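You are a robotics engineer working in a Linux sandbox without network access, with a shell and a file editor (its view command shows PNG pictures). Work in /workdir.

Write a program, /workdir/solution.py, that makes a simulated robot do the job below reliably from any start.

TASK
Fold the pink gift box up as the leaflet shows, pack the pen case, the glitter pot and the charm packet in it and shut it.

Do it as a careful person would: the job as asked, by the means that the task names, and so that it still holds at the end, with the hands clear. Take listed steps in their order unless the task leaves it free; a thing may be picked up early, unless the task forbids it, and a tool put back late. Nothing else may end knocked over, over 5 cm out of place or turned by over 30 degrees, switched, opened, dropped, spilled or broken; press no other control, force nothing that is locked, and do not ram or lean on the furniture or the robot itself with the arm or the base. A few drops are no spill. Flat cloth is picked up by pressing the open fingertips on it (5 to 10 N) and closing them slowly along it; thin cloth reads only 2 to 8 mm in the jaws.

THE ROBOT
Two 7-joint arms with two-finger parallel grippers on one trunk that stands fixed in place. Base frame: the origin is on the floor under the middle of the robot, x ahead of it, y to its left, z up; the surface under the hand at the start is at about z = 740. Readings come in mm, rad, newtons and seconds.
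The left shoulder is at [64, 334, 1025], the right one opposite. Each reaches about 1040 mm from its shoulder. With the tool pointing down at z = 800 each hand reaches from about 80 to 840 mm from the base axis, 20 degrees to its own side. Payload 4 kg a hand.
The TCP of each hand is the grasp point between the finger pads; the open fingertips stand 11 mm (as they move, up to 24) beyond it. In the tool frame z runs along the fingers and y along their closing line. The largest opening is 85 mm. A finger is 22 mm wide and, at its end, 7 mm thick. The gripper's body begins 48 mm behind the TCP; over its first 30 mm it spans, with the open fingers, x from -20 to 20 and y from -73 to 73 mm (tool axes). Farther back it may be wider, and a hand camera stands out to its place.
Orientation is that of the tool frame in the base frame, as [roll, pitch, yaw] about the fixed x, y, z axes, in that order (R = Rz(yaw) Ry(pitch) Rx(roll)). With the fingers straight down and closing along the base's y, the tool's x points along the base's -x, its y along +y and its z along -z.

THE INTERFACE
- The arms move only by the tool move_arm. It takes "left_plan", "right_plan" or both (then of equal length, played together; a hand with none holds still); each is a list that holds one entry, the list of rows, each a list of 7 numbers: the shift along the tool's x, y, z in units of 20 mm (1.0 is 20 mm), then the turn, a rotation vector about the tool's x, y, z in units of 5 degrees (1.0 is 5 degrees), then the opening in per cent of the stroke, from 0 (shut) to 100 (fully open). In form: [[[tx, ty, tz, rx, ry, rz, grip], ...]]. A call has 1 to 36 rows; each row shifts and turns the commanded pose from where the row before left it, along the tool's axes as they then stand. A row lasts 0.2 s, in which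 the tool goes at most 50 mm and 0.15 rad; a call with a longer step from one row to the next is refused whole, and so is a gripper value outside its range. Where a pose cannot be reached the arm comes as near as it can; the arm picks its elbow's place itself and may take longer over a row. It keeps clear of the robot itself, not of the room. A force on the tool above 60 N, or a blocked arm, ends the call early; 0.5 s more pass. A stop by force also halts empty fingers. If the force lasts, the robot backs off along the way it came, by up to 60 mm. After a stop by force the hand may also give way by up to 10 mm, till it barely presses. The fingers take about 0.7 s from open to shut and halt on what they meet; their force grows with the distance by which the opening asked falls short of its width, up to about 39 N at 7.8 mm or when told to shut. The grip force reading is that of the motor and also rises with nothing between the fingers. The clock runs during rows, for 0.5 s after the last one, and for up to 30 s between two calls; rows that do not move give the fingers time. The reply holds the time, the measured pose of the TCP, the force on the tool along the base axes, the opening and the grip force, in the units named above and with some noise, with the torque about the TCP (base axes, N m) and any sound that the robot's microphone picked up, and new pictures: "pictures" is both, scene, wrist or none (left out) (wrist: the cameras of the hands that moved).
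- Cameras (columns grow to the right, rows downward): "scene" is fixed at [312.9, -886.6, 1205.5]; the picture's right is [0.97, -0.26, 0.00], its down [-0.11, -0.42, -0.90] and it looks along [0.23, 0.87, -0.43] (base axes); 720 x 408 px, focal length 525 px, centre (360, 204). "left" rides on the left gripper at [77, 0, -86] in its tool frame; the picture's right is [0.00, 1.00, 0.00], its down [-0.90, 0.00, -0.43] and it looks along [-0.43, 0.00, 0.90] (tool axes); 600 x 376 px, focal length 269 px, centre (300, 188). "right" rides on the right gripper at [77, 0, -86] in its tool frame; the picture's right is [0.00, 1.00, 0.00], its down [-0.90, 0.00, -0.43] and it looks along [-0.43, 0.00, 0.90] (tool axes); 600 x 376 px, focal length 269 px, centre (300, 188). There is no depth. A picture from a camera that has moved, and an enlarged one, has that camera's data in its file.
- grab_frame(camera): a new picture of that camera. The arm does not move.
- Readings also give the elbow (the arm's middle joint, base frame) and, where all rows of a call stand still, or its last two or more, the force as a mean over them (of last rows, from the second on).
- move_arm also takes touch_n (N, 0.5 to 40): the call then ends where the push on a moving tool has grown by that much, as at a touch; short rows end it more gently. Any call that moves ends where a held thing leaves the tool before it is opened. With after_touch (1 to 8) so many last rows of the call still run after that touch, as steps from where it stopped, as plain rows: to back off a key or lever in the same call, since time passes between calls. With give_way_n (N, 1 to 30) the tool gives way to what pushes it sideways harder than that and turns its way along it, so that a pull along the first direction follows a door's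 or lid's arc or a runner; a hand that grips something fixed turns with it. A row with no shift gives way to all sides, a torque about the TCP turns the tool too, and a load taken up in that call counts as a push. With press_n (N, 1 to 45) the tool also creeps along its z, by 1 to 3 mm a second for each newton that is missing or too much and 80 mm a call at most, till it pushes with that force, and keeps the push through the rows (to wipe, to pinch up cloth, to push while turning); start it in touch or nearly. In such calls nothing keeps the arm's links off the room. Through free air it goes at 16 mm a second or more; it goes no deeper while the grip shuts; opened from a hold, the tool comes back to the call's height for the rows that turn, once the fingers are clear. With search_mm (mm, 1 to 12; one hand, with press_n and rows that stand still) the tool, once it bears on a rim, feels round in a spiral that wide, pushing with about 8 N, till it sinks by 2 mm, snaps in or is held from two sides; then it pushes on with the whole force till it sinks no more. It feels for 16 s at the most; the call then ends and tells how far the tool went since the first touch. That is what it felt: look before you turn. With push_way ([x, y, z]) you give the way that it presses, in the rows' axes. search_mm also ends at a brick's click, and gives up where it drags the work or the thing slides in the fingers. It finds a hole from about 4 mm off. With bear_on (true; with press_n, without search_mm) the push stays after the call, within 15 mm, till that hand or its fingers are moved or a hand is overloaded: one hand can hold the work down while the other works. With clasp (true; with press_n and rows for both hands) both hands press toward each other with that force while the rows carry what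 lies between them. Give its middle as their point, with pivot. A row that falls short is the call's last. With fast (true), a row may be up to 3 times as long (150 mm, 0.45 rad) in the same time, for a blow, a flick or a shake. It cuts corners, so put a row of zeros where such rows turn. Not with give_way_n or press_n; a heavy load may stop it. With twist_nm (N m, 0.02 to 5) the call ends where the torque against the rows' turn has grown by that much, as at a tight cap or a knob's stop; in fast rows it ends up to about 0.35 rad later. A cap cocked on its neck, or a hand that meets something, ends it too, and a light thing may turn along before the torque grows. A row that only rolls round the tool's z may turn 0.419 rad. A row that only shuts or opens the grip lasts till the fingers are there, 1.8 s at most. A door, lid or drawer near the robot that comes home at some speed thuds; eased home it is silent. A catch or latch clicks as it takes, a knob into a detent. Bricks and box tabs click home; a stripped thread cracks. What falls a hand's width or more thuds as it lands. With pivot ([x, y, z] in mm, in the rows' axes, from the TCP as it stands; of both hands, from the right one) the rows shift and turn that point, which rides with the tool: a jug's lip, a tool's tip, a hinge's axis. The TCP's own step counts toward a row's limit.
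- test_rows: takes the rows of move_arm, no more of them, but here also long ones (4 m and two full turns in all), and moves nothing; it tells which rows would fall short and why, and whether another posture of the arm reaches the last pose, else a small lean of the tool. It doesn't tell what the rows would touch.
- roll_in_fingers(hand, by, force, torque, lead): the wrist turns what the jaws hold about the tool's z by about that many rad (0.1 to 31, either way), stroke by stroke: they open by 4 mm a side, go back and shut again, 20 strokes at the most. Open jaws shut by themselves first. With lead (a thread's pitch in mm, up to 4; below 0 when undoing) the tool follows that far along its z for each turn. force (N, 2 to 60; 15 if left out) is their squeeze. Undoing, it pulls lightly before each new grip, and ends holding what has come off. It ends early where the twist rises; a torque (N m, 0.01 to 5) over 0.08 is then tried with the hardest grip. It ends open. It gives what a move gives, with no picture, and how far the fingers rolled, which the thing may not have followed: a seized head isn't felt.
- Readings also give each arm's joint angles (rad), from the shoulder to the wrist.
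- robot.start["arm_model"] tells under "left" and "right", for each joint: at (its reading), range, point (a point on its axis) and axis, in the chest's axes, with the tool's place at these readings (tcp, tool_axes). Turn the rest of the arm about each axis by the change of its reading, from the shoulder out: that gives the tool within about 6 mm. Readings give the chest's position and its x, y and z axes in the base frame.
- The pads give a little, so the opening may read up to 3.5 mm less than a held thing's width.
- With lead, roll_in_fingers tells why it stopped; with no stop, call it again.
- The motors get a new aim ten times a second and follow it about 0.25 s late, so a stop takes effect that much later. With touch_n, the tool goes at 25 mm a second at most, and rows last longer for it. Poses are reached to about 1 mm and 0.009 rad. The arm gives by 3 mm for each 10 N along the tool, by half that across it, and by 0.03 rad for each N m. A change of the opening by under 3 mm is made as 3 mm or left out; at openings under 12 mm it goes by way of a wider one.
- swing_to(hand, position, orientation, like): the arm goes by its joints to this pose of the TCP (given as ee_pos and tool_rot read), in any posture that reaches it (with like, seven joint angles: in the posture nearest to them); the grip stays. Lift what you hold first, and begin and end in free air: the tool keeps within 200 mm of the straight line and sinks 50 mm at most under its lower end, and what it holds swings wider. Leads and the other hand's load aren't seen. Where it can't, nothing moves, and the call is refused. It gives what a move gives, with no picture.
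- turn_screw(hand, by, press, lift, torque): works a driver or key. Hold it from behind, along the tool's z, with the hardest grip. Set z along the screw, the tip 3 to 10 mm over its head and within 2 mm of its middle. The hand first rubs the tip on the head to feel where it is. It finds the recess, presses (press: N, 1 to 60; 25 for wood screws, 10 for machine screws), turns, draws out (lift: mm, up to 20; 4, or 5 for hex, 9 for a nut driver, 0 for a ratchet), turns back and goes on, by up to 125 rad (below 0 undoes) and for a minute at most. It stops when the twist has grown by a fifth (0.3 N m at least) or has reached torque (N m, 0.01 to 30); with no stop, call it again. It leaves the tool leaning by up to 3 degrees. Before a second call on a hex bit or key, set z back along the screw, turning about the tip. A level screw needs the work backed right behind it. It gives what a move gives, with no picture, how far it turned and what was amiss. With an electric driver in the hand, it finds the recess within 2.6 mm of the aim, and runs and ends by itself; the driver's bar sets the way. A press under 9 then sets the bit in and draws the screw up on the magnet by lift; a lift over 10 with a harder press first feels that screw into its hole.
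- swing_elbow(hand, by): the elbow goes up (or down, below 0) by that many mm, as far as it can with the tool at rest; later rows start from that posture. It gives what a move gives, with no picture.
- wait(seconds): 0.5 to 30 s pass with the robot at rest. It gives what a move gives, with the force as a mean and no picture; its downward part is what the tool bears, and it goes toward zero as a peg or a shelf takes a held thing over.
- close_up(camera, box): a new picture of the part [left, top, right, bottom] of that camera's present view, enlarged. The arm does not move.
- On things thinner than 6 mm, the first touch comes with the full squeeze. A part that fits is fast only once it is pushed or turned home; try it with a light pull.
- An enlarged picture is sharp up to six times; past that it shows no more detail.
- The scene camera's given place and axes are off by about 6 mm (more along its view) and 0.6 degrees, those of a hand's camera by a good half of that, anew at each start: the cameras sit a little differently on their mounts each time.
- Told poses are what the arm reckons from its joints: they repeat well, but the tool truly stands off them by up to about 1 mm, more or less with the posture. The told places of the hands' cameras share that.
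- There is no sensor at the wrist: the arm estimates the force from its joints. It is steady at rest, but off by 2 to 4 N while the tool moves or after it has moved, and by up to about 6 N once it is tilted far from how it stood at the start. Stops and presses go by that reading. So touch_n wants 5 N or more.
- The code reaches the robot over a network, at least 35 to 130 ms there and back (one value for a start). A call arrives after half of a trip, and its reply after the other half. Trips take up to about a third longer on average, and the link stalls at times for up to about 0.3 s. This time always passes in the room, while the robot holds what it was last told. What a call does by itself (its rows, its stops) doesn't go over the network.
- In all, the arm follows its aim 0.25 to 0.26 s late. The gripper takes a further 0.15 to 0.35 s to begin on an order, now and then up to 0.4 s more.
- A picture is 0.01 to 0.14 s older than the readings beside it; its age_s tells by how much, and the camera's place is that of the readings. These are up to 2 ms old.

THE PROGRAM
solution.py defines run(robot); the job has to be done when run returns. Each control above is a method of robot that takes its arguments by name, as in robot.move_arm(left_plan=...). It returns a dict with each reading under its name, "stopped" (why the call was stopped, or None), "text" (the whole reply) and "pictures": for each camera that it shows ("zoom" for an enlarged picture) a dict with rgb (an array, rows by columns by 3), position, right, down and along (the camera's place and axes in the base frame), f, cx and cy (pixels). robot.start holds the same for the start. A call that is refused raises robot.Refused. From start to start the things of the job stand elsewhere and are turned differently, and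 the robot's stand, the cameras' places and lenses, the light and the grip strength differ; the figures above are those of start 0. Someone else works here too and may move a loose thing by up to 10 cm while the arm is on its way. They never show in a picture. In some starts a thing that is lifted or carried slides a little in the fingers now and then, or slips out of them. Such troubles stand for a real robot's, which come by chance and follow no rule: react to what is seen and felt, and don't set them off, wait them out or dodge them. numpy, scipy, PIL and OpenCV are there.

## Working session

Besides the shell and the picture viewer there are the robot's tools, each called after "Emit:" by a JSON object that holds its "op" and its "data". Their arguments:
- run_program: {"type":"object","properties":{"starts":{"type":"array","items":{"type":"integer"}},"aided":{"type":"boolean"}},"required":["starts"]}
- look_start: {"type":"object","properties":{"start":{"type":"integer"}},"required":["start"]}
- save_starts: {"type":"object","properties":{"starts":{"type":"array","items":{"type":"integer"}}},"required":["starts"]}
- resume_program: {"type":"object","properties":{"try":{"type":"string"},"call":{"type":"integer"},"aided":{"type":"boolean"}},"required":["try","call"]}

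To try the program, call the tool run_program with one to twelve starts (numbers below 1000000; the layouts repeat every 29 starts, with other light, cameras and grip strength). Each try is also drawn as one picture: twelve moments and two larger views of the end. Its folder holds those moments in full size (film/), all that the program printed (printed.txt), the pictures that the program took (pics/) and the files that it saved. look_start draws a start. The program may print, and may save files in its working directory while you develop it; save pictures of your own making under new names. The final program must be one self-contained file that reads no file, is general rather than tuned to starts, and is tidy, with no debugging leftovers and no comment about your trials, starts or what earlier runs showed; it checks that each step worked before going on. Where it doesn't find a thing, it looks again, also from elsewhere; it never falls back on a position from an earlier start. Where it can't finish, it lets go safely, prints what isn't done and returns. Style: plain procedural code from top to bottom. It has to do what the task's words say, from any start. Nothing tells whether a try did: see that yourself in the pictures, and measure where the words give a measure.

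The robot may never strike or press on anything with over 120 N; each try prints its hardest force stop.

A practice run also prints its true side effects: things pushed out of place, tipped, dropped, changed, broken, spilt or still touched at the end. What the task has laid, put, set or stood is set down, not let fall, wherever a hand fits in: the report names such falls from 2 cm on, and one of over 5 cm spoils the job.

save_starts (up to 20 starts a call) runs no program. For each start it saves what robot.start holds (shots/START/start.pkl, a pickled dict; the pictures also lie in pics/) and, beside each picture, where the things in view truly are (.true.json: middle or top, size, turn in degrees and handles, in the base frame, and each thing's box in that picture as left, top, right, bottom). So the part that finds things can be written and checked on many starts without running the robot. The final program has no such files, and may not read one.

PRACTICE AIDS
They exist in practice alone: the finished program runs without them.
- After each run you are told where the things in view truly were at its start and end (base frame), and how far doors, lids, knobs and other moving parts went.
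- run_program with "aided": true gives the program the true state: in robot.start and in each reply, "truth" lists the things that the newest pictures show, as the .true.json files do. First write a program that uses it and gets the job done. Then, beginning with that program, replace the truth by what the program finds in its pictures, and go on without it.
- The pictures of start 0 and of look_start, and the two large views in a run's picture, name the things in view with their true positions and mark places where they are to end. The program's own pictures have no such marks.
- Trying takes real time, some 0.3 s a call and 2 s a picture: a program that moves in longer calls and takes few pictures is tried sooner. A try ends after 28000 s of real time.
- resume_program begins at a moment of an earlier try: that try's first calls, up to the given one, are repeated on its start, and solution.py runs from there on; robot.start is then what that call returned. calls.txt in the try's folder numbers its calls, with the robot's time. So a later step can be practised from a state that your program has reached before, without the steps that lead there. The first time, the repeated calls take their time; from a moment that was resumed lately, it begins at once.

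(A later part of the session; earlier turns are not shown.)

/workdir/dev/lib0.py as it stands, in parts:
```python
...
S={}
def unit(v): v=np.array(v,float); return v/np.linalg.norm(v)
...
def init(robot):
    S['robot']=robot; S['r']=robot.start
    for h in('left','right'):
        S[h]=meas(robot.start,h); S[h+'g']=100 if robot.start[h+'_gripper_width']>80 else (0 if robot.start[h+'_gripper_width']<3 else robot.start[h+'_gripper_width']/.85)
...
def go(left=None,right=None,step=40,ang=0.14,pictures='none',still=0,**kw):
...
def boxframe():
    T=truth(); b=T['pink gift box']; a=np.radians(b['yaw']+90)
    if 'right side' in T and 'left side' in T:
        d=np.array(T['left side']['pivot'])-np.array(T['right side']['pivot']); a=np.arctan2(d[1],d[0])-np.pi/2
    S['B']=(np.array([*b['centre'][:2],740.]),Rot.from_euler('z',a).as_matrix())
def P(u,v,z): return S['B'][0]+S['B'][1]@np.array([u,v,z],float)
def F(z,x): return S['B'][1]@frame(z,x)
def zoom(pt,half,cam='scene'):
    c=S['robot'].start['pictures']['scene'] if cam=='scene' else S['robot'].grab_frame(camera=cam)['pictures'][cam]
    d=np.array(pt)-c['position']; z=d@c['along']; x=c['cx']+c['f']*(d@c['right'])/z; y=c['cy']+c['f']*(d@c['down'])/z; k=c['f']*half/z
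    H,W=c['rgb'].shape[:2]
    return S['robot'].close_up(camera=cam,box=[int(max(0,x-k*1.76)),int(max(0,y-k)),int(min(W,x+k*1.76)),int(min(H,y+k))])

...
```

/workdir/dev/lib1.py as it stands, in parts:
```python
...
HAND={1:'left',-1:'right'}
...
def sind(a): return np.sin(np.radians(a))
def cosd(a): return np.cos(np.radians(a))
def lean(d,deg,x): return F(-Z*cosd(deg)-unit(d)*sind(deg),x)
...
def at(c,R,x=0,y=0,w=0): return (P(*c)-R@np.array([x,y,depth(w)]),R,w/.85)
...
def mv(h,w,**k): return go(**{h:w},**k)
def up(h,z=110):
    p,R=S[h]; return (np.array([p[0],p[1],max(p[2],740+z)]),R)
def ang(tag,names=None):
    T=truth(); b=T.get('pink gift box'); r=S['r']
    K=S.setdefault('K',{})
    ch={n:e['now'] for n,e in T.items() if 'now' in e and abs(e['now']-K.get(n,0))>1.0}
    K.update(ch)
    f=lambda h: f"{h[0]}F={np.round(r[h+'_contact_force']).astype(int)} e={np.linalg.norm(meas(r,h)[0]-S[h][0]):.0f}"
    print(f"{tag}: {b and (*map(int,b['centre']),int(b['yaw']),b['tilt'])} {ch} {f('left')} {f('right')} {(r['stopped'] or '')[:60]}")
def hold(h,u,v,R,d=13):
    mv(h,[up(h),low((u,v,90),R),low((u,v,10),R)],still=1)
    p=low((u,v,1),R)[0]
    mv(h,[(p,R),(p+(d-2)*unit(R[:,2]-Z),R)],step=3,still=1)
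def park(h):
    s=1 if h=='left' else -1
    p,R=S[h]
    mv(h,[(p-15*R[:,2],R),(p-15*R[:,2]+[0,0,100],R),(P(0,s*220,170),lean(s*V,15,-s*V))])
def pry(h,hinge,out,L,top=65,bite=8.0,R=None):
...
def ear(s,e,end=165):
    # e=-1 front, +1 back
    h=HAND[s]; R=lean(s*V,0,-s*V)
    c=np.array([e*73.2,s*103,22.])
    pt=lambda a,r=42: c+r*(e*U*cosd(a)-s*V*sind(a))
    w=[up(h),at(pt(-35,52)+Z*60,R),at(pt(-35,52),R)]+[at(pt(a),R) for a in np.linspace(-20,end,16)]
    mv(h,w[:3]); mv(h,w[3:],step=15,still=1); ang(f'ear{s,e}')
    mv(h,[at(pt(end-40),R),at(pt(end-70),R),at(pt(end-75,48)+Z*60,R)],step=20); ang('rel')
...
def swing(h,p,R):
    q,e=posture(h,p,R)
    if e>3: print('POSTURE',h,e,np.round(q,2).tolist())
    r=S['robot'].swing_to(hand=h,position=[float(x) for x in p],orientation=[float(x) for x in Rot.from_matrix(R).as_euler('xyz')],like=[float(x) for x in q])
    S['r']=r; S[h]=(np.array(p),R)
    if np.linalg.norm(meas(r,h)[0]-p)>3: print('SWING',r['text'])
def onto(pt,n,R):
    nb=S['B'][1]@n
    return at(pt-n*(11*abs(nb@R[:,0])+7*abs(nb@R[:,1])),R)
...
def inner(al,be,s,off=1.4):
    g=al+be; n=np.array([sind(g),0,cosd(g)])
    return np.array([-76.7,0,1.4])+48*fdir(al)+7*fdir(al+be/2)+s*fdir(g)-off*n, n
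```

View /workdir/start0/pics/000_scene.png

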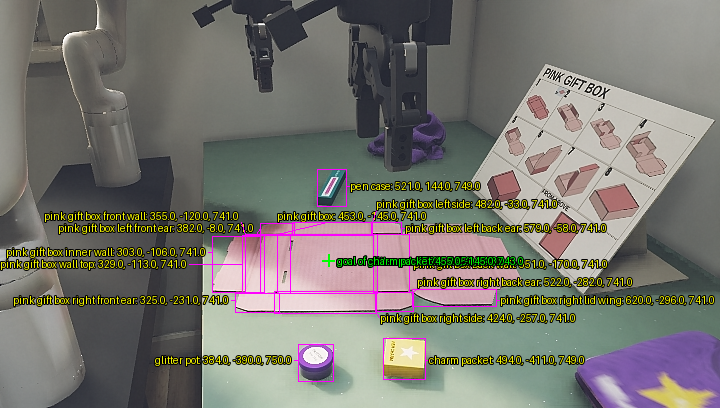

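```bash
cd /workdir && python3 dev/mont.py 2 0.7 runs/012_start12/pics/078_zoom.png runs/012_start12/pics/081_zoom.png runs/012_start12/pics/083_zoom.png runs/012_start12/pics/089_zoom.png; cat dev/mont.py; ls pics; ls runs/002_start0/pics
```

```text
import sys,cv2,numpy as np
# usage: mont.py cols scale files...
cols=int(sys.argv[1]); sc=float(sys.argv[2]); ims=[cv2.imread(f) for f in sys.argv[3:]]
W=max(i.shape[1] for i in ims); H=max(i.shape[0] for i in ims)
out=[]
for f,i in zip(sys.argv[3:],ims):
    c=np.zeros((H,W,3),np.uint8); c[:i.shape[0],:i.shape[1]]=i
    c=cv2.resize(c,None,fx=sc,fy=sc,interpolation=cv2.INTER_AREA if sc<1 else cv2.INTER_CUBIC)
    cv2.putText(c,f.split('/')[-1][:-4],(3,14),0,0.5,(0,255,255),1); out.append(c)
while len(out)%cols: out.append(out[0]*0)
cv2.imwrite('/workdir/pics/a.png',np.vstack([np.hstack(out[i:i+cols]) for i in range(0,len(out),cols)]))
a.png
all.png
000_left.json
000_left.png
000_right.json
000_right.png
000_scene.json
000_scene.png
001_zoom.json
001_zoom.png
002_zoom.json
002_zoom.png
003_zoom.json
003_zoom.png
004_zoom.json
004_zoom.png
005_zoom.json
005_zoom.png
006_zoom.json
006_zoom.png
007_zoom.json
007_zoom.png
008_zoom.json
008_zoom.png
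```

View /workdir/pics/a.png

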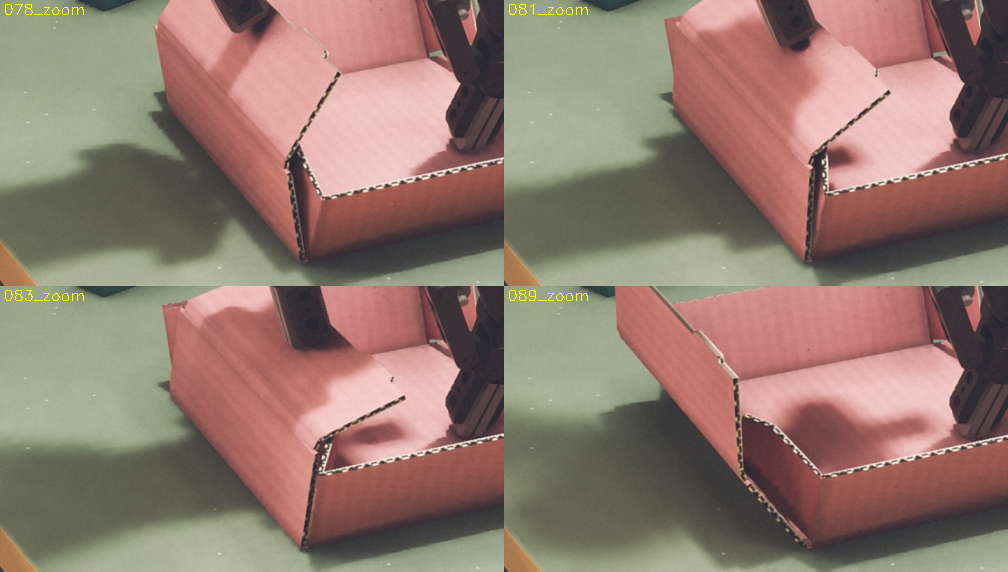

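```bash
cd /workdir && cat runs/003_start0/printed.txt | cut -c1-250 | head -40; echo ....; cat runs/004_start12/printed.txt | cut -c1-250 | head -50; cat dev/e2.py
```

```text
look: t=1.9 stop=None | l p=[ 473.2 -107.4 1016.1] e=[-69.3  60.7   6.9] F=[-2.8 -0.6  0.1] w=85.1 | r p=[ 442.  -463.4 1059.1] e=[-0.2 -0.3  0. ] F=[-1.  -0.5 -0.2] w=85.1
above: t=5.2 stop=None | l p=[426.4 -67.2 794.8] e=[-34.1  48.8  -5.2] F=[-0.2 -0.1 -0.1] w=0.0 | r p=[ 442.  -463.3 1059.1] e=[-0.2 -0.2  0. ] F=[-0.8  0.1  0.7] w=85.1
t: 5.2
left_ee_pos: [426.4, -67.2, 794.8]
left_tool_rot: [3.131, 0.182, 2.993]
left_contact_force: [-0.2, -0.1, -0.1]
left_mean force: [-0.38, -0.05, -0.4]
left_torque: [-0.06, 0.08, -0.03]
left_gripper_width: 0.0
left_grip_force: 31.4
left_joint angles: [0.798, 0.764, -0.161, 1.642, 0.407, 0.654, 2.068]
left_elbow: [267.2, 125.9, 1329.0]
right_ee_pos: [442.0, -463.3, 1059.1]
right_tool_rot: [-3.142, 0.002, -3.14]
right_contact_force: [-0.8, 0.1, 0.7]
right_mean force: [-0.8, -0.05, 0.76]
right_torque: [0.07, -0.05, -0.06]
right_gripper_width: 85.1
right_grip_force: 0.2
right_joint angles: [0.386, 0.311, 0.988, 1.573, -0.262, 1.398, -2.515]
right_elbow: [187.0, -287.0, 1423.9]
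left joints allow a turn about the tool's z of: [1.396, -6.283]
chest position: [-0.0, 0.1, 1024.8]
chest axes: [[1.0, 0.0, 0.0], [0.0, 1.0, 0.0], [0.0, 0.0, 1.0]]
touch: t=7.3 stop=stopped in row 7 (left hand): the force on the tool changed by as much as was asked; the commanded pose now lies on the row's line, as far along as the tool got | l p=[431.4 -67.3 768.5] e=[0. 0. 0.] F=[-1.2 -0.2  1.9] w=0.0 | r p=[
t: 7.3
left_ee_pos: [431.4, -67.3, 768.5]
left_tool_rot: [3.131, 0.182, 2.993]
left_contact_force: [-1.2, -0.2, 1.9]
left_torque: [-0.01, -0.16, 0.04]
left_gripper_width: 0.0
left_grip_force: 29.2
left_joint angles: [0.799, 0.817, -0.148, 1.642, 0.428, 0.604, 2.051]
left_elbow: [277.2, 114.9, 1313.9]
right_ee_pos: [442.0, -463.3, 1059.1]
right_tool_rot: [-3.142, 0.0, -3.14]
right_contact_force: [0.2, -0.6, 1.0]
right_torque: [0.15, 0.06, -0.09]
right_gripper_width: 85.1
right_grip_force: 0.1
....
above: t=2.6 stop= | l p=[441.1 -23.8 822.7] e=[-0.1  0.1  0.1] F=[2.  0.  1.2] w=0.0 | r p=[ 426.6 -206.8  824.2] e=[-0.6 -0.3  0.2] F=[-0.2 -0.8  0.3] w=0.0
touch: t=5.8 stop=stopped in row 12 (left hand): the force on the tool changed by as muc | l p=[441.3 -24.5 767.1] e=[0. 0. 0.] F=[2.4 1.2 4.6] w=0.0 | r p=[ 426.8 -206.9  824.4] e=[-0.4 -0.4  0.4] F=[-0.2 -0.7  0.3] w=0.0
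press: t=7.6 stop= | l p=[442.  -26.1 765.8] e=[0. 0. 0.] F=[-0.8  8.7 23.3] w=0.0 | r p=[ 426.5 -206.8  824.6] e=[-0.7 -0.3  0.6] F=[-0.2 -0.8  0.3] w=0.0
r touch: t=11.0 stop=stopped in row 13 (right hand): the force on the tool changed by as mu | l p=[442.1 -26.4 765.8] e=[ 0.1 -0.3  0. ] F=[-0.6  8.1 23.1] w=0.0 | r p=[ 425.7 -206.4  764.1] e=[0. 0. 0.] F=[-0.2  0.5  0.2] w=0.0
r up: t=12.2 stop= | r p=[ 427.8 -206.7  764.1] e=[ 0.6 -0.2 -0.3] F=[ 0.3 -0.6  0.3] w=0.0
r in -149: t=13.4 stop= | r p=[ 428.4 -200.8  764.5] e=[ 0.8 -0.2  0.1] F=[ 0.1 -0.1 -0.1] w=0.0
r in -147: t=14.6 stop= | r p=[ 428.6 -199.6  764.1] e=[ 0.8 -1.  -0.3] F=[-1.6 -2.6  0.3] w=0.0
r in -145: t=15.7 stop= | r p=[ 428.6 -199.3  764.2] e=[ 0.7 -2.7 -0.2] F=[-0.7 -4.5  0.5] w=0.0
r in -143: t=16.9 stop= | r p=[ 428.7 -198.9  764.2] e=[ 0.6 -4.3 -0.2] F=[-1. -8.  1.] w=0.0
arc 10: t=18.7 stop= | r p=[ 428.8 -198.1  770.4] e=[ 0.7 -4.1 -1.2] F=[ -0.8 -10.7  -1.7] w=0.0
    ([440.0, -54.0, 741.0], -94.0, 0) {'right side': 7.9}
arc 20: t=20.4 stop= | r p=[ 428.8 -196.6  776.9] e=[ 0.5 -4.6 -1.7] F=[-2.  -8.6 -3.2] w=0.0
    ([440.0, -54.0, 741.0], -94.0, 0) {'right side': 15.6}
arc 30: t=22.2 stop= | r p=[ 429.1 -194.2  784.3] e=[ 0.6 -5.5 -0.9] F=[ -1.6 -10.   -0.7] w=0.0
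    ([440.0, -54.0, 741.0], -94.0, 0) {'right side': 25.0}
arc 45: t=24.2 stop= | r p=[ 429.9 -187.   794.5] e=[ 0.8 -5.3  0.8] F=[ -1.7 -10.2   3.1] w=0.0
    ([440.0, -54.0, 741.0], -94.0, 0) {'right side': 40.0}
arc 60: t=26.1 stop= | r p=[ 430.3 -178.4  802.5] e=[ 0.5 -5.9  2.2] F=[ -2.7 -11.1   7.9] w=0.0
    ([440.0, -54.0, 741.0], -94.0, 0) {'right side': 54.4}
rel     ([440.0, -54.0, 741.0], -94.0, 0) {'right side': 24.4}
push -100: t=30.3 stop= | l p=[444.2 -26.4 765.6] e=[ 2.2 -0.3 -0.2] F=[ 0.2  9.5 23.8] w=0.0 | r p=[ 432.7 -161.2  801.3] e=[ 1.3 -9.5  7.2] F=[ -4.4 -18.   19.8] w=0.0
pushed     ([444.0, -40.0, 741.0], -95.0, 0) {'right side': 57.9, 'left back ear': 0.6}
rel     ([444.0, -40.0, 741.0], -95.0, 0) {'right side': 26.9, 'left back ear': 0.6}
push -100: t=39.9 stop= | l p=[444.4 -26.6 765.6] e=[ 2.4 -0.5 -0.2] F=[ 1.7  8.5 23.3] w=0.0 | r p=[ 431.8 -156.7  804.7] e=[ 0.4 -5.  10.6] F=[ -6.8 -12.8  27.4] w=0.0
pushed     ([444.0, -40.0, 741.0], -95.0, 0) {'right side': 72.7, 'left back ear': 0.6}
rel     ([444.0, -40.0, 741.0], -95.0, 0) {'right side': 39.9, 'left back ear': 0.6}
push -80: t=44.8 stop= | l p=[444.5 -26.9 765.7] e=[ 2.5 -0.8 -0.1] F=[ 1.3  8.2 23.8] w=0.0 | r p=[ 433.4 -133.3  792.6] e=[ 0.5 -1.5 -1.5] F=[-0.2 -3.2  0.9] w=0.0
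pushed     ([444.0, -40.0, 741.0], -95.0, 0) {'right side': 107.9, 'left back ear': 0.6}
rel     ([444.0, -40.0, 741.0], -95.0, 0) {'right side': 54.1, 'left back ear': 0.6}
push -65: t=50.5 stop= | l p=[444.6 -26.9 765.8] e=[ 2.6 -0.8  0. ] F=[ 0.2  9.4 23.9] w=0.0 | r p=[ 434.1 -120.3  787.6] e=[ 0.1 -3.5 -1.5] F=[-2.4 -9.5  0.1] w=0.0
pushed     ([444.0, -40.0, 741.0], -95.0, 0) {'right side': 130.6, 'left back ear': 0.6}
rel     ([444.0, -40.0, 741.0], -95.0, 0) {'right side': 66.8, 'left back ear': 0.6}
push -60: t=56.5 stop= | l p=[444.8 -26.6 765.7] e=[ 2.8 -0.5 -0.1] F=[-0.1 11.  23.5] w=0.0 | r p=[ 434.5 -121.7  778.8] e=[ 0.1 -9.9 -0.3] F=[ -3.1 -21.6   4.9] w=0.0
pushed     ([444.0, -40.0, 741.0], -95.0, 0) {'right side': 139.0, 'right front ear': -8.4, 'right back ear': -8.4, 'left back ear': 0.6}
rel     ([444.0, -40.0, 741.0], -95.0, 0) {'right side': 73.4, 'right front ear': -0.7, 'right back ear': -0.7, 'left back ear': 0.6}
later     ([444.0, -41.0, 741.0], -95.0, 0) {'right side': 73.4, 'right front ear': -0.7, 'right back ear': -0.7, 'left back ear': 0.6}
away     ([444.0, -41.0, 741.0], -95.0, 0) {'right side': 73.4, 'left back ear': 0.6, 'right front ear': -0.7, 'right back ear': -0.7}
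def run(robot):
    init(robot); boxframe()
    t=np.radians(20)
    L=F([0,-np.sin(t),-np.cos(t)],[-1,0,0])
    Rr=F([0,0,-1],[-1,0,0])
    r=go(left=[(tip(P(0,20,60),L),L,0)],right=[(tip(P(0,-155,60),Rr),Rr,0)],still=2); show('above')
    r=go(left=[(tip(P(0,20,0),L),L,0)],step=5,touch_n=6); show('touch')
    r=go(left=[(S['left'][0],None,0)],still=5,press_n=25,bear_on=True); show('press')
    r=go(right=[(tip(P(0,-155,-5),Rr),Rr,0)],step=5,touch_n=6); show('r touch')
    z=S['right'][0][2]-740
    r=go(right=[(P(0,-155,z+0.3),Rr,0)],still=2); show('r up',hands=['right'])
    zoom(P(0,-150,20),40)
    for v in (-149,-147,-145,-143):
        r=go(right=[(P(0,v,z+.3),Rr,0)],still=2); show(f'r in {v}',hands=['right'])
    def arc(a,R=44.5,drop=0):
        t=np.radians(a); return (P(0,-91.6-7-R*np.cos(t),z+.3+(R-drop)*np.sin(t)),Rr,0)
    for a in (10,20,30,45,60):
        r=go(right=[arc(a-5,drop=3),arc(a,drop=3)],step=3,still=2); show(f'arc {a}',hands=['right']); angles()
    zoom(P(0,-100,40),90)
    r=go(right=[(P(0,-150,z+30),Rr,0)],step=10,still=2); A('rel')
    for v,h,w in((-100,30,0),(-100,30,5),(-80,30,0),(-65,25,0),(-60,15,0)):
        r=go(right=[(P(0,-150,z+15),Rr,0),(P(0,-115,z+20),Rr,0),(P(0,v,z+h),Rr,0)],step=10,still=2+5*w); show(f'push {v}');A('pushed')
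        r=go(right=[(P(0,-150,z+h),Rr,0)],step=10,still=2); A('rel')
    S['r']=robot.wait(seconds=20); A('later')
    r=go(right=[(P(0,-170,100),Rr,0)],still=2,pictures='scene'); A('away')
```

```bash
cd /workdir && cat runs/010_start12/printed.txt | cut -c1-250 | head -50; cat runs/010_start12/calls.txt | head -50 | cut -c1-100; ls runs/010_start12/pics
```

```text
hold: (439, -53, 741, -94, 0) {} lF=[-3  8 25] e=13 rF=[0 1 0] e=1 
bite: (439, -53, 741, -94, 0) {} lF=[-2  8 25] e=13 rF=[ -1 -15   7] e=8 
pry: (439, -53, 741, -94, 0) {'right side': 62.8} lF=[-2  8 25] e=13 rF=[ -2 -10   9] e=5 
rel: (440, -53, 741, -94, 0) {'right side': 28.2} lF=[-2  8 25] e=13 rF=[1 0 0] e=1 
swept: (440, -53, 741, -94, 0) {'right side': 136.6, 'right back ear': -3.6, 'right front ear': -3.7} lF=[-2  7 25] e=12 rF=[-2 -6  4] e=2 
rel: (440, -53, 741, -94, 0) {'right side': 69.5, 'right back ear': -1.0, 'right front ear': -1.0} lF=[-2  7 25] e=12 rF=[ 0 -1 -1] e=1 
hold: (440, -52, 741, -94, 0) {} lF=[1 0 0] e=1 rF=[-5 -8 28] e=12 
bite: (440, -52, 741, -94, 0) {} lF=[ 0 12  8] e=7 rF=[-5 -8 28] e=11 
pry: (440, -52, 741, -94, 0) {'left side': 61.1} lF=[-1  8  9] e=5 rF=[-5 -8 28] e=11 
rel: (440, -52, 741, -94, 0) {'left side': 27.2} lF=[ 1 -1 -1] e=1 rF=[-5 -8 28] e=11 
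swept: (440, -52, 741, -94, 0) {'left side': 135.9, 'left back ear': -2.6, 'left front ear': -2.6} lF=[3 6 5] e=3 rF=[-5 -8 28] e=11 
rel: (440, -52, 741, -94, 0) {'left side': 69.4, 'left back ear': -1.1, 'left front ear': -1.1} lF=[ 1 -2  0] e=1 rF=[-5 -8 28] e=11 
hold: (440, -52, 741, -94, 0) {} lF=[-3 10 28] e=12 rF=[ 0 -2  0] e=1 
ear(-1, -1): (440, -53, 741, -94, 0) {'right front ear': 139.4} lF=[-3  8 27] e=13 rF=[-1  0  0] e=0 
rel: (440, -53, 741, -94, 0) {'right front ear': 70.6, 'right side': 65.9} lF=[-3  8 27] e=13 rF=[-1 -1 -1] e=1 
ear(-1, 1): (440, -53, 741, -94, 0) {'right back ear': 147.2} lF=[-3  7 27] e=13 rF=[1 0 0] e=1 
rel: (440, -53, 741, -94, 0) {'right back ear': 75.2} lF=[-2  7 27] e=13 rF=[0 0 0] e=1 
hold: (440, -52, 741, -94, 0) {} lF=[ 1  1 -1] e=0 rF=[-5 -7 30] e=12 
ear(1, -1): (440, -52, 741, -94, 0) {'left front ear': 132.7} lF=[ 0 -1 -1] e=0 rF=[-5 -6 30] e=12 
rel: (440, -52, 741, -94, 0) {'left front ear': 66.9, 'left side': 65.3} lF=[ 2 -1 -1] e=0 rF=[-5 -6 30] e=12 
ear(1, 1): (441, -52, 741, -94, 0) {'left back ear': 157.1, 'left side': 63.0} lF=[ 2  0 -1] e=1 rF=[-4 -5 30] e=12 
rel: (441, -52, 741, -94, 0) {'left back ear': 80.6} lF=[0 0 2] e=1 rF=[-4 -5 30] e=12 
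end: (440, -53, 741, -94, 0) {} lF=[2 0 0] e=1 rF=[-1 -1  1] e=1 
1 3.2 s swing_to
2 16.3 s swing_to
3 18.9 s move_arm
4 21.7 s move_arm
5 23.9 s move_arm
6 26.0 s move_arm
7 28.2 s move_arm
8 32.4 s move_arm
9 33.9 s move_arm
10 39.9 s move_arm
11 42.3 s move_arm
12 44.2 s move_arm
13 47.3 s move_arm
14 50.1 s move_arm
15 52.2 s move_arm
16 54.2 s move_arm
17 56.4 s move_arm
18 60.5 s move_arm
19 62.8 s move_arm
20 68.8 s move_arm
21 71.2 s move_arm
22 73.0 s move_arm
23 75.5 s move_arm
24 76.3 s move_arm
25 78.9 s move_arm
26 81.1 s move_arm
27 83.3 s move_arm
28 87.5 s move_arm
29 89.7 s move_arm
30 92.1 s move_arm
31 96.2 s move_arm
32 98.5 s move_arm
33 101.0 s move_arm
34 103.6 s move_arm
35 106.1 s move_arm
36 108.3 s move_arm
37 110.3 s move_arm
38 114.4 s move_arm
39 116.6 s move_arm
40 119.0 s move_arm
41 123.1 s move_arm
42 125.3 s move_arm
43 127.7 s move_arm
44 130.1 s move_arm
45 130.9 s move_arm
46 131.0 s close_up
000_left.json
000_left.png
000_right.json
000_right.png
000_scene.json
000_scene.png
004_left.json
004_left.png
004_right.json
004_right.png
004_scene.json
004_scene.png
033_left.json
033_left.png
033_right.json
033_right.png
033_scene.json
033_scene.png
062_left.json
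062_left.png
062_right.json
062_right.png
062_scene.json
062_scene.png
063_zoom.json
063_zoom.png
```

```bash
cd /workdir && cat > dev/e7.py <<'EOF'
def run(robot):
    init(robot); boxframe(); ang('start')
    h='right'; out=-V; hinge=np.array([0,-91.6,1.4])
    R=lean(out,25,-out)
    def pt(a,s=38):
        d=out*cosd(a)+Z*sind(a); n=-out*sind(a)+Z*cosd(a)
        return hinge+s*d-1.4*n,n
    mv(h,[at((0,-155,40),R,11),at((0,-155,11),R,11),at((0,-136,11),R,11)],step=15)
    mv(h,[onto(*pt(a),R) for a in np.linspace(25,130,12)],step=12,still=1); ang('130')
    for a in (140,150,160,170,180,195):
        mv(h,[onto(*pt(a),R)],step=3,still=2); ang(f'{a}')
        if abs(S['r']['right_contact_force'][2])>38: break
    zoom(P(-60,-70,20),50)
    def back():
        mv(h,[onto(*pt(a),R) for a in np.linspace(150,50,9)],step=12,still=1); ang('rel')
    back()
    for k in range(3):
        mv(h,[onto(*pt(b),R) for b in np.linspace(60,a,12)],step=12,still=2); ang('again')
        if k==2: S['r']=robot.wait(seconds=25); ang('dwell')
        back()
EOF
cat dev/lib0.py dev/lib1.py dev/e7.py > solution.py
```

```text
(no output)
```

Emit:
{"op": "resume_program", "data": {"try": "010_start12", "call": 9, "aided": true}}

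```text
start 12: the program crashed; ended at 48 s after 8 calls; force stops 0; side effects: order box is still touched; order box right side is still touched; picture: runs/013_start12/film.png
truly, at the start (base frame, mm): pink gift box middle [439.0, -52.0, 741.0], turned -94.0 degrees; pen case middle [464.0, 223.0, 749.0], turned -73.0 degrees; pink gift box inside top [441.0, -52.0, 743.0], turned -94.0 degrees; glitter pot middle [401.0, -352.0, 750.0], turned -89.0 degrees; charm packet middle [472.0, -328.0, 749.0], turned -71.0 degrees; pink gift box left side middle [448.0, 63.0, 741.0], turned to 0.0 degrees (shut 90.0, open 0.0); pink gift box left back ear middle [547.0, 56.0, 741.0], turned to 0.0 degrees (shut 90.0, open 0.0); pink gift box left front ear middle [345.0, 70.0, 741.0], turned to -0.0 degrees (shut 90.0, open 0.0); pink gift box back wall middle [540.0, -60.0, 741.0], turned to -0.0 degrees (shut 90.0, open 0.0); pink gift box front wall middle [339.0, -45.0, 741.0], turned to -0.0 degrees (shut 90.0, open 0.0); pink gift box wall top middle [311.0, -43.0, 741.0], turned to -0.0 degrees (shut 90.0, open 0.0); pink gift box left lid wing middle [646.0, 38.0, 741.0], turned to 0.0 degrees (shut 90.0, open 0.0); pink gift box inner wall middle [284.0, -41.0, 741.0], turned to 0.0 degrees (shut 90.0, open 0.0); pink gift box lid middle [635.0, -67.0, 741.0], turned to 0.0 degrees (shut 90.0, open 0.0); pink gift box right back ear middle [531.0, -175.0, 741.0], turned to 0.0 degrees (shut 90.0, open 0.0); pink gift box right side middle [431.0, -168.0, 741.0], turned to 0.0 degrees (shut 90.0, open 0.0)
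truly, at the end (base frame, mm): pink gift box middle [440.0, -53.0, 741.0], turned -94.0 degrees; pen case middle [464.0, 223.0, 749.0], turned -73.0 degrees; pink gift box inside top [442.0, -53.0, 743.0], turned -94.0 degrees; glitter pot middle [401.0, -352.0, 750.0], turned -89.0 degrees; charm packet middle [472.0, -328.0, 749.0], turned -71.0 degrees; pink gift box right side middle [435.0, -121.0, 749.0], turned to 161.5 degrees (shut 90.0, open 0.0); pink gift box right back ear middle [512.0, -136.0, 774.0], turned to -78.8 degrees (shut 90.0, open 0.0); pink gift box right front ear middle [356.0, -125.0, 776.0], turned to -78.9 degrees (shut 90.0, open 0.0); pink gift box left side middle [448.0, 62.0, 741.0], turned to 0.1 degrees (shut 90.0, open 0.0); pink gift box back wall middle [540.0, -60.0, 741.0], turned to 0.2 degrees (shut 90.0, open 0.0); pink gift box front wall middle [339.0, -46.0, 741.0], turned to 0.0 degrees (shut 90.0, open 0.0); pink gift box wall top middle [312.0, -44.0, 742.0], turned to -0.0 degrees (shut 90.0, open 0.0); pink gift box left back ear middle [548.0, 55.0, 741.0], turned to 0.1 degrees (shut 90.0, open 0.0); pink gift box left front ear middle [346.0, 70.0, 742.0], turned to 0.0 degrees (shut 90.0, open 0.0); pink gift box inner wall middle [285.0, -42.0, 742.0], turned to -0.0 degrees (shut 90.0, open 0.0); pink gift box lid middle [636.0, -68.0, 742.0], turned to -0.1 degrees (shut 90.0, open 0.0)
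truly, parts that move: pink gift box left side turns from 90 (shut) to 0 (open) degrees: 0 at the start, 0 to 0.1 on the way, 0.1 at the end; pink gift box left back ear turns from 90 (shut) to 0 (open) degrees: 0 at the start, 0 to 0.1 on the way, 0.1 at the end; pink gift box left front ear turns from 90 (shut) to 0 (open) degrees: -0 at the start, -0 to -0 on the way, 0 at the end; pink gift box back wall turns from 90 (shut) to 0 (open) degrees: -0 at the start, -0 to 0.2 on the way, 0.2 at the end; pink gift box front wall turns from 90 (shut) to 0 (open) degrees: -0 at the start, -0 to -0 on the way, 0 at the end; pink gift box wall top turns from 90 (shut) to 0 (open) degrees: -0 at the start, -0 to -0 on the way, -0 at the end; pink gift box left lid wing turns from 90 (shut) to 0 (open) degrees: 0 at the start, 0 to 0 on the way, 0 at the end; pink gift box inner wall turns from 90 (shut) to 0 (open) degrees: 0 at the start, 0 to 0 on the way, -0 at the end
start: (440, -53, 741, -94, 0) {'right side': 28.2} lF=[-2  8 25] e=0 rF=[1 0 0] e=0 
130: (440, -53, 741, -94, 0) {'right side': 128.4} lF=[-2  7 25] e=0 rF=[ 0 -4  3] e=1 
140: (440, -53, 741, -94, 0) {'right side': 136.3, 'right back ear': -3.5, 'right front ear': -3.5} lF=[-2  7 25] e=0 rF=[-1 -4  4] e=3 
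150: (440, -53, 741, -94, 0) {'right side': 144.4, 'right back ear': -21.2, 'right front ear': -21.3} lF=[-2  7 25] e=1 rF=[-3 -6  9] e=4 
160: (440, -53, 741, -94, 0) {'right side': 151.7, 'right back ear': -45.8, 'right front ear': -45.9} lF=[-2  7 25] e=1 rF=[-3 -6 11] e=5 
170: (440, -53, 741, -94, 0) {'right side': 157.4, 'right back ear': -66.5, 'right front ear': -66.5} lF=[-2  7 24] e=1 rF=[-2 -6 12] e=5 
180: (440, -53, 741, -94, 0) {'right side': 160.2, 'right back ear': -75.5, 'right front ear': -75.5} lF=[-1  7 24] e=1 rF=[-4 -8 21] e=9 
195: (440, -53, 741, -94, 0) {'right side': 161.5, 'right back ear': -78.9, 'right front ear': -78.9} lF=[-1  6 24] e=1 rF=[ -8 -12  39] e=16 
Traceback (most recent call last):
  File "solution.py", line 171, in run
    zoom(P(-60,-70,20),50)
    ~~~~^^^^^^^^^^^^^^^^^^
  File "solution.py", line 62, in zoom
    c=S['robot'].start['pictures']['scene'] if cam=='scene' else S['robot'].grab_frame(camera=cam)['pictures'][cam]
      ~~~~~~~~~~~~~~~~~~~~~~~~~~~~^^^^^^^^^
KeyError: 'scene'
```

```bash
cd /workdir && python3 - <<'EOF'
s=open('dev/lib0.py').read()
s=s.replace("""    c=S['robot'].start['pictures']['scene'] if cam=='scene' else S['robot'].grab_frame(camera=cam)['pictures'][cam]""","""    if cam=='scene' and 'scene' not in S: S['scene']=S['robot'].start.get('pictures',{}).get('scene') or S['robot'].grab_frame(camera=cam)['pictures'][cam]
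    c=S['scene'] if cam=='scene' else S['robot'].grab_frame(camera=cam)['pictures'][cam]""")
open('dev/lib0.py','w').write(s)
s=open('dev/e7.py').read()
s=s.replace("""    for a in (140,150,160,170,180,195):
        mv(h,[onto(*pt(a),R)],step=3,still=2); ang(f'{a}')
        if abs(S['r']['right_contact_force'][2])>38: break
""","""    a=180
    mv(h,[onto(*pt(b),R) for b in np.linspace(135,a,10)],step=12,still=2); ang('down')
""")
s+="""    mv(h,[at((0,-150,70),R)],step=15); ang('off'); zoom(P(0,-70,20),90)
    ear(-1,-1,150); ear(-1,1,150); zoom(P(0,-70,20),90)
"""
open('dev/e7.py','w').write(s)
EOF
cat dev/lib0.py dev/lib1.py dev/e7.py > solution.py
```

```text
(no output)
```

Emit:
{"op": "resume_program", "data": {"try": "010_start12", "call": 9, "aided": true}}

```text
start 12: the program ran to its end; ended at 106 s after 22 calls; force stops 1, the hardest at 61 N; side effects: order box is still touched; picture: runs/014_start12/film.png
truly, at the start (base frame, mm): pink gift box middle [439.0, -52.0, 741.0], turned -94.0 degrees; pen case middle [464.0, 223.0, 749.0], turned -73.0 degrees; pink gift box inside top [441.0, -52.0, 743.0], turned -94.0 degrees; glitter pot middle [401.0, -352.0, 750.0], turned -89.0 degrees; charm packet middle [472.0, -328.0, 749.0], turned -71.0 degrees; pink gift box left side middle [448.0, 63.0, 741.0], turned to 0.0 degrees (shut 90.0, open 0.0); pink gift box left back ear middle [547.0, 56.0, 741.0], turned to 0.0 degrees (shut 90.0, open 0.0); pink gift box left front ear middle [345.0, 70.0, 741.0], turned to -0.0 degrees (shut 90.0, open 0.0); pink gift box back wall middle [540.0, -60.0, 741.0], turned to -0.0 degrees (shut 90.0, open 0.0); pink gift box front wall middle [339.0, -45.0, 741.0], turned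 to -0.0 degrees (shut 90.0, open 0.0); pink gift box wall top middle [311.0, -43.0, 741.0], turned to -0.0 degrees (shut 90.0, open 0.0); pink gift box left lid wing middle [646.0, 38.0, 741.0], turned to 0.0 degrees (shut 90.0, open 0.0); pink gift box inner wall middle [284.0, -41.0, 741.0], turned to 0.0 degrees (shut 90.0, open 0.0); pink gift box lid middle [635.0, -67.0, 741.0], turned to 0.0 degrees (shut 90.0, open 0.0); pink gift box right back ear middle [531.0, -175.0, 741.0], turned to 0.0 degrees (shut 90.0, open 0.0); pink gift box right side middle [431.0, -168.0, 741.0], turned to 0.0 degrees (shut 90.0, open 0.0)
truly, at the end (base frame, mm): pink gift box middle [485.0, -38.0, 741.0], turned -80.0 degrees; pen case middle [464.0, 223.0, 749.0], turned -73.0 degrees; pink gift box inside top [486.0, -37.0, 743.0], turned -80.0 degrees; glitter pot middle [401.0, -352.0, 750.0], turned -89.0 degrees; charm packet middle [472.0, -328.0, 749.0], turned -71.0 degrees; pink gift box front wall middle [386.0, -56.0, 742.0], turned to 0.6 degrees (shut 90.0, open 0.0); pink gift box right side middle [501.0, -125.0, 766.0], turned to 96.2 degrees (shut 90.0, open 0.0); pink gift box wall top middle [359.0, -61.0, 742.0], turned to 1.2 degrees (shut 90.0, open 0.0); pink gift box left side middle [464.0, 76.0, 742.0], turned to 0.2 degrees (shut 90.0, open 0.0); pink gift box right back ear middle [595.0, -127.0, 767.0], turned to -43.8 degrees (shut 90.0, open 0.0); pink gift box left front ear middle [363.0, 57.0, 742.0], turned to 0.9 degrees (shut 90.0, open 0.0); pink gift box inner wall middle [332.0, -66.0, 743.0], turned to 1.2 degrees (shut 90.0, open 0.0); pink gift box right front ear middle [402.0, -150.0, 766.0], turned to -12.8 degrees (shut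 90.0, open 0.0); pink gift box back wall middle [584.0, -19.0, 741.0], turned to 0.0 degrees (shut 90.0, open 0.0); pink gift box left back ear middle [562.0, 94.0, 742.0], turned to 1.2 degrees (shut 90.0, open 0.0); pink gift box right lid wing middle [700.0, -105.0, 742.0], turned to 0.1 degrees (shut 90.0, open 0.0)
truly, parts that move: pink gift box left side turns from 90 (shut) to 0 (open) degrees: 0 at the start, 0 to 0.2 on the way, 0.2 at the end; pink gift box left back ear turns from 90 (shut) to 0 (open) degrees: 0 at the start, 0 to 1.2 on the way, 1.2 at the end; pink gift box left front ear turns from 90 (shut) to 0 (open) degrees: -0 at the start, -0 to 0.9 on the way, 0.9 at the end; pink gift box back wall turns from 90 (shut) to 0 (open) degrees: -0 at the start, -0.1 to 0.1 on the way, 0 at the end; pink gift box front wall turns from 90 (shut) to 0 (open) degrees: -0 at the start, -0 to 0.7 on the way, 0.6 at the end; pink gift box wall top turns from 90 (shut) to 0 (open) degrees: -0 at the start, -0.8 to 1.3 on the way, 1.2 at the end; pink gift box left lid wing turns from 90 (shut) to 0 (open) degrees: 0 at the start, 0 to 0 on the way, 0 at the end; pink gift box inner wall turns from 90 (shut) to 0 (open) degrees: 0 at the start, 0 to 1.2 on the way, 1.2 at the end
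start: (440, -53, 741, -94, 0) {'right side': 28.2} lF=[-2  8 25] e=0 rF=[1 0 0] e=0 
130: (440, -53, 741, -94, 0) {'right side': 128.3} lF=[-2  7 25] e=0 rF=[ 1 -4  3] e=1 
down: (440, -53, 741, -94, 0) {'right side': 160.0, 'right back ear': -75.0, 'right front ear': -75.0} lF=[-2  7 24] e=0 rF=[-3 -8 21] e=9 
rel: (440, -53, 741, -94, 0) {'right side': 83.9, 'right back ear': -35.9, 'right front ear': -35.9} lF=[-2  7 25] e=1 rF=[ 1 -1  0] e=0 
again: (440, -53, 741, -94, 0) {'right side': 160.4, 'right back ear': -76.3, 'right front ear': -76.4} lF=[-1  6 24] e=1 rF=[-5 -9 22] e=9 
rel: (440, -53, 741, -94, 0) {'right side': 88.5, 'right back ear': -38.3, 'right front ear': -38.3} lF=[-2  7 24] e=1 rF=[ 0 -2  0] e=1 
again: (440, -53, 741, -94, 0) {'right side': 160.3, 'right back ear': -76.5, 'right front ear': -76.5} lF=[-1  6 24] e=1 rF=[-4 -9 21] e=9 
rel: (440, -53, 741, -94, 0) {'right side': 91.2, 'right back ear': -39.9, 'right front ear': -39.8} lF=[-1  6 24] e=1 rF=[ 0 -1  0] e=1 
again: (440, -53, 741, -94, 0) {'right side': 160.3, 'right back ear': -76.6, 'right front ear': -76.7} lF=[-1  6 24] e=1 rF=[ -4 -10  21] e=9 
dwell: (441, -53, 741, -94, 0) {} lF=[ 0  6 24] e=2 rF=[ -3 -10  21] e=9 
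rel: (441, -53, 741, -94, 0) {'right side': 96.0, 'right back ear': -44.3, 'right front ear': -44.3} lF=[ 0  6 24] e=2 rF=[0 0 1] e=1 
off: (441, -53, 741, -94, 0) {} lF=[-1  6 24] e=2 rF=[ 0 -1  0] e=1 
ear(-1, -1): (447, -52, 741, -91, 0) {'right front ear': 2.2, 'right side': 101.3} lF=[1 0 5] e=6 rF=[-1 -1  5] e=0 stopped in row 8 (right hand): the force on the tool passed 
rel: (484, -41, 741, -81, 0) {'wall top': 1.3, 'right front ear': -7.4, 'inner wall': 1.2, 'right side': 96.2, 'left back ear': 1.2} lF=[4 1 3] e=7 rF=[0 0 0] e=1 
ear(-1, 1): (484, -41, 741, -81, 0) {'right side': 118.3, 'right front ear': -12.8} lF=[3 1 4] e=6 rF=[0 0 2] e=1 
rel: (485, -38, 741, -80, 0) {'right side': 96.2} lF=[3 1 3] e=6 rF=[ 0 -1  0] e=1
```

```bash
cd /workdir
python3 - <<'EOF'
s=open('/workdir/dev/lib1.py').read()
s+='''
def wait(t): S['r']=S['robot'].wait(seconds=t)
def crease(h,hinge,out,L,top,dwell=8,tilt=25):
    hinge=np.array(hinge,float); R=lean(out,tilt,-out); s=L-10
    def pt(a):
        d=out*cosd(a)+Z*sind(a); n=-out*sind(a)+Z*cosd(a)
        return onto(hinge+1.4*Z+s*d-1.4*n,n,R)
    w=[at(hinge+out*(L+15)+Z*40,R,11),at(hinge+out*(L+15)+Z*11,R,11),at(hinge+out*(L-4)+Z*11,R,11)]
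    mv(h,w+[pt(a) for a in np.linspace(25,top,16)],step=12); wait(dwell); ang('swept')
    mv(h,[pt(a) for a in np.linspace(top-10,55,8)]+[at(hinge+out*(L+5)+Z*60,R,11)],step=15); ang('rel')
def ear2(s,e,end,dwell):
    h=HAND[s]; R=lean(s*V,0,-s*V)
    c=np.array([e*73.2,s*91.6,14.])
    pt=lambda a,r=40: c+r*(e*U*cosd(a)-s*V*sind(a))
    mv(h,[up(h),at(pt(-75,48)+Z*60,R),at(pt(-75,48),R)])
    mv(h,[at(pt(a),R) for a in np.linspace(-60,end,16)],step=15); wait(dwell); ang(f'ear{s,e}')
    mv(h,[at(pt(a),R) for a in np.linspace(end-15,30,6)]+[at(pt(30)+Z*60,R)],step=20); ang('rel')
'''
open('/workdir/dev/lib1.py','w').write(s)
EOF
cat > dev/e8.py <<'EOF'
def run(robot):
    init(robot); boxframe(); ang('start')
    crease('right',(0,-91.6,0),-V,48,166)
    ear2(-1,-1,95,4); ear2(-1,1,125,6)
    zoom(P(0,-70,20),110)
    p,R=S['left']; S['left']=(p+11*unit(R[:,2]-Z),R)
    park('right'); park('left')
    hold('right',0,-15,lean(-V,25,V)); boxframe(); ang('hold')
    pry('left',(0,91.6,0),V,48)
    crease('left',(0,91.6,0),V,48,170)
    ear2(1,-1,110,4); ear2(1,1,135,6)
    park('left'); park('right')
    go(left=[S['left']],right=[S['right']],pictures='both'); ang('end'); zoom(P(0,0,20),110)
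EOF
cat dev/lib0.py dev/lib1.py dev/e8.py > solution.py
```

```text
(no output)
```

Emit:
{"op": "resume_program", "data": {"try": "010_start12", "call": 9, "aided": true}}

```text
start 12: the program ran to its end; ended at 153 s after 36 calls; force stops 0; side effects: none; picture: runs/015_start12/film.png
truly, at the start (base frame, mm): pink gift box middle [439.0, -52.0, 741.0], turned -94.0 degrees; pen case middle [464.0, 223.0, 749.0], turned -73.0 degrees; pink gift box inside top [441.0, -52.0, 743.0], turned -94.0 degrees; glitter pot middle [401.0, -352.0, 750.0], turned -89.0 degrees; charm packet middle [472.0, -328.0, 749.0], turned -71.0 degrees; pink gift box left side middle [448.0, 63.0, 741.0], turned to 0.0 degrees (shut 90.0, open 0.0); pink gift box left back ear middle [547.0, 56.0, 741.0], turned to 0.0 degrees (shut 90.0, open 0.0); pink gift box left front ear middle [345.0, 70.0, 741.0], turned to -0.0 degrees (shut 90.0, open 0.0); pink gift box back wall middle [540.0, -60.0, 741.0], turned to -0.0 degrees (shut 90.0, open 0.0); pink gift box front wall middle [339.0, -45.0, 741.0], turned to -0.0 degrees (shut 90.0, open 0.0); pink gift box wall top middle [311.0, -43.0, 741.0], turned to -0.0 degrees (shut 90.0, open 0.0); pink gift box left lid wing middle [646.0, 38.0, 741.0], turned to 0.0 degrees (shut 90.0, open 0.0); pink gift box inner wall middle [284.0, -41.0, 741.0], turned to 0.0 degrees (shut 90.0, open 0.0); pink gift box lid middle [635.0, -67.0, 741.0], turned to 0.0 degrees (shut 90.0, open 0.0); pink gift box right back ear middle [531.0, -175.0, 741.0], turned to 0.0 degrees (shut 90.0, open 0.0); pink gift box right side middle [431.0, -168.0, 741.0], turned to 0.0 degrees (shut 90.0, open 0.0)
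truly, at the end (base frame, mm): pink gift box middle [441.0, -53.0, 741.0], turned -95.0 degrees; pen case middle [464.0, 223.0, 749.0], turned -73.0 degrees; pink gift box inside top [443.0, -53.0, 743.0], turned -95.0 degrees; glitter pot middle [401.0, -352.0, 750.0], turned -89.0 degrees; charm packet middle [472.0, -328.0, 749.0], turned -71.0 degrees; pink gift box left side middle [449.0, 39.0, 766.0], turned to 86.7 degrees (shut 90.0, open 0.0); pink gift box right side middle [433.0, -146.0, 766.0], turned to 85.8 degrees (shut 90.0, open 0.0); pink gift box left back ear middle [520.0, 6.0, 767.0], turned to 90.6 degrees (shut 90.0, open 0.0); pink gift box right back ear middle [512.0, -126.0, 767.0], turned to 80.9 degrees (shut 90.0, open 0.0); pink gift box left front ear middle [366.0, 19.0, 767.0], turned to 73.1 degrees (shut 90.0, open 0.0); pink gift box right front ear middle [350.0, -112.0, 767.0], turned to 65.8 degrees (shut 90.0, open 0.0); pink gift box left lid wing middle [649.0, 34.0, 742.0], turned to 0.0 degrees (shut 90.0, open 0.0); pink gift box right lid wing middle [630.0, -176.0, 742.0], turned to 0.0 degrees (shut 90.0, open 0.0); pink gift box front wall middle [341.0, -44.0, 742.0], turned to 0.1 degrees (shut 90.0, open 0.0); pink gift box back wall middle [541.0, -62.0, 742.0], turned to 0.1 degrees (shut 90.0, open 0.0); pink gift box wall top middle [313.0, -42.0, 742.0], turned to 0.3 degrees (shut 90.0, open 0.0)
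truly, parts that move: pink gift box left side turns from 90 (shut) to 0 (open) degrees: 0 at the start, 0 to 158.1 on the way, 86.7 at the end; pink gift box left back ear turns from 90 (shut) to 0 (open) degrees: 0 at the start, -69.8 to 154 on the way, 90.6 at the end; pink gift box left front ear turns from 90 (shut) to 0 (open) degrees: -0 at the start, -69.9 to 128.4 on the way, 73.1 at the end; pink gift box back wall turns from 90 (shut) to 0 (open) degrees: -0 at the start, -0 to 0.2 on the way, 0.1 at the end; pink gift box front wall turns from 90 (shut) to 0 (open) degrees: -0 at the start, -0 to 0.1 on the way, 0.1 at the end; pink gift box wall top turns from 90 (shut) to 0 (open) degrees: -0 at the start, -0 to 0.3 on the way, 0.3 at the end; pink gift box left lid wing turns from 90 (shut) to 0 (open) degrees: 0 at the start, 0 to 0 on the way, 0 at the end; pink gift box inner wall turns from 90 (shut) to 0 (open) degrees: 0 at the start, 0 to 0 on the way, -0 at the end
start: (440, -53, 741, -94, 0) {'right side': 28.2} lF=[-2  8 25] e=0 rF=[1 0 0] e=0 
swept: (440, -53, 741, -94, 0) {'right side': 157.4, 'right back ear': -67.6, 'right front ear': -67.6} lF=[-2  7 25] e=0 rF=[-2 -7  9] e=4 
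rel: (440, -53, 741, -94, 0) {'right side': 92.9, 'right back ear': -36.8, 'right front ear': -36.8} lF=[-2  7 25] e=1 rF=[ 0 -1  0] e=0 
ear(-1, -1): (441, -54, 741, -94, 0) {'right front ear': 116.9, 'right side': 90.1} lF=[ 0  4 23] e=2 rF=[-1 -2  1] e=0 
rel: (441, -54, 741, -94, 0) {'right front ear': 66.1, 'right side': 87.6} lF=[-1  3 22] e=2 rF=[-1  0  0] e=1 
ear(-1, 1): (440, -57, 741, -95, 0) {'right back ear': 139.0, 'right side': 86.2} lF=[-1 -1 23] e=6 rF=[0 0 0] e=1 
rel: (440, -57, 741, -95, 0) {'right back ear': 81.2} lF=[ 2 -2 21] e=5 rF=[-1  0  0] e=0 
hold: (439, -54, 741, -95, 0) {} lF=[2 1 1] e=2 rF=[-5 -7 28] e=12 
bite: (439, -54, 741, -95, 0) {} lF=[ 0 12 10] e=7 rF=[-5 -7 28] e=12 
pry: (439, -54, 741, -95, 0) {'left side': 61.2} lF=[2 7 4] e=5 rF=[-5 -7 28] e=12 
rel: (439, -54, 741, -95, 0) {'left side': 27.5} lF=[1 2 0] e=2 rF=[-5 -7 29] e=12 
swept: (440, -54, 741, -95, 0) {'left side': 158.1, 'left back ear': -69.8, 'left front ear': -69.9} lF=[ 1  9 15] e=6 rF=[-4 -7 28] e=12 
rel: (440, -54, 741, -95, 0) {'left side': 93.4, 'left front ear': -38.6, 'left back ear': -38.6} lF=[1 0 0] e=2 rF=[-5 -7 28] e=12 
ear(1, -1): (441, -52, 741, -95, 0) {'left front ear': 128.0, 'left side': 86.6} lF=[1 2 0] e=2 rF=[-2 -3 26] e=12 
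rel: (442, -51, 741, -96, 0) {'left front ear': 73.2, 'left side': 85.5} lF=[0 1 1] e=1 rF=[-2  3 26] e=12 
ear(1, 1): (442, -50, 741, -95, 0) {'left back ear': 154.0, 'left side': 87.2} lF=[ 1 -1  2] e=2 rF=[-2  1 25] e=12 
rel: (442, -50, 741, -95, 0) {'left back ear': 90.6} lF=[ 1 -2 -1] e=3 rF=[-1  2 24] e=12 
end: (441, -53, 741, -95, 0) {} lF=[2 0 1] e=3 rF=[ 0 -1  0] e=1
```

```bash
cd /workdir && tail -3 runs/015_start12/calls.txt; python3 - <<'EOF'
s=open('/workdir/dev/lib1.py').read()
s=s.replace("mv(h,[(p,R),(p+(d-2)*unit(R[:,2]-Z),R)],step=3,still=1)","mv(h,[(p,R),(p-[0,0,d-2],R)],step=3,still=1)")
open('/workdir/dev/lib1.py','w').write(s)
EOF
cat > dev/e6.py <<'EOF'
def run(robot):
    init(robot); boxframe(); ang('start')
    hold('right',45,-15,lean(U-V,25,V),15); ang('hold')
    h='left'
    swing(h,P(-170,0,160),F(-Z,U))
    mv(h,[S[h]],pictures='wrist'); boxframe()
    pry(h,(-128,0,0),-U,49,top=70); boxframe()
    R=lean(-U,25,U)
    mv(h,[at((-190,0,40),R,11),at((-190,0,11),R,11),at((-172,0,11),R,11)],step=20)
    mv(h,[onto(*inner(a,25,30),R) for a in np.linspace(10,90,10)],step=15); ang('up')
    zoom(P(-70,0,40),70)
    for b0,b1 in ((25,60),(60,100),(100,130),(130,150),(150,165),(165,175),(175,182),(182,190),(190,200)):
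        r=mv(h,[onto(*inner(91,b,32),lean(-U,25-30*(min(b,165)-25)/140,U)) for b in np.linspace(b0,b1,5)],step=15); ang(f'over {b1}')
        if b1 in (100,150,182): zoom(P(-70,0,40),70)
        if abs(r['left_contact_force'][0])>25 or r['stopped']: break
    p,R=S[h]; mv(h,[(p+[20,0,0],R),(p+[20,0,90],R)],step=10); ang('rel'); zoom(P(-70,0,40),70)
EOF
cat dev/lib0.py dev/lib1.py dev/e6.py > solution.py
```

```text
43 151.2 s move_arm
44 152.7 s move_arm
45 152.8 s close_up
```

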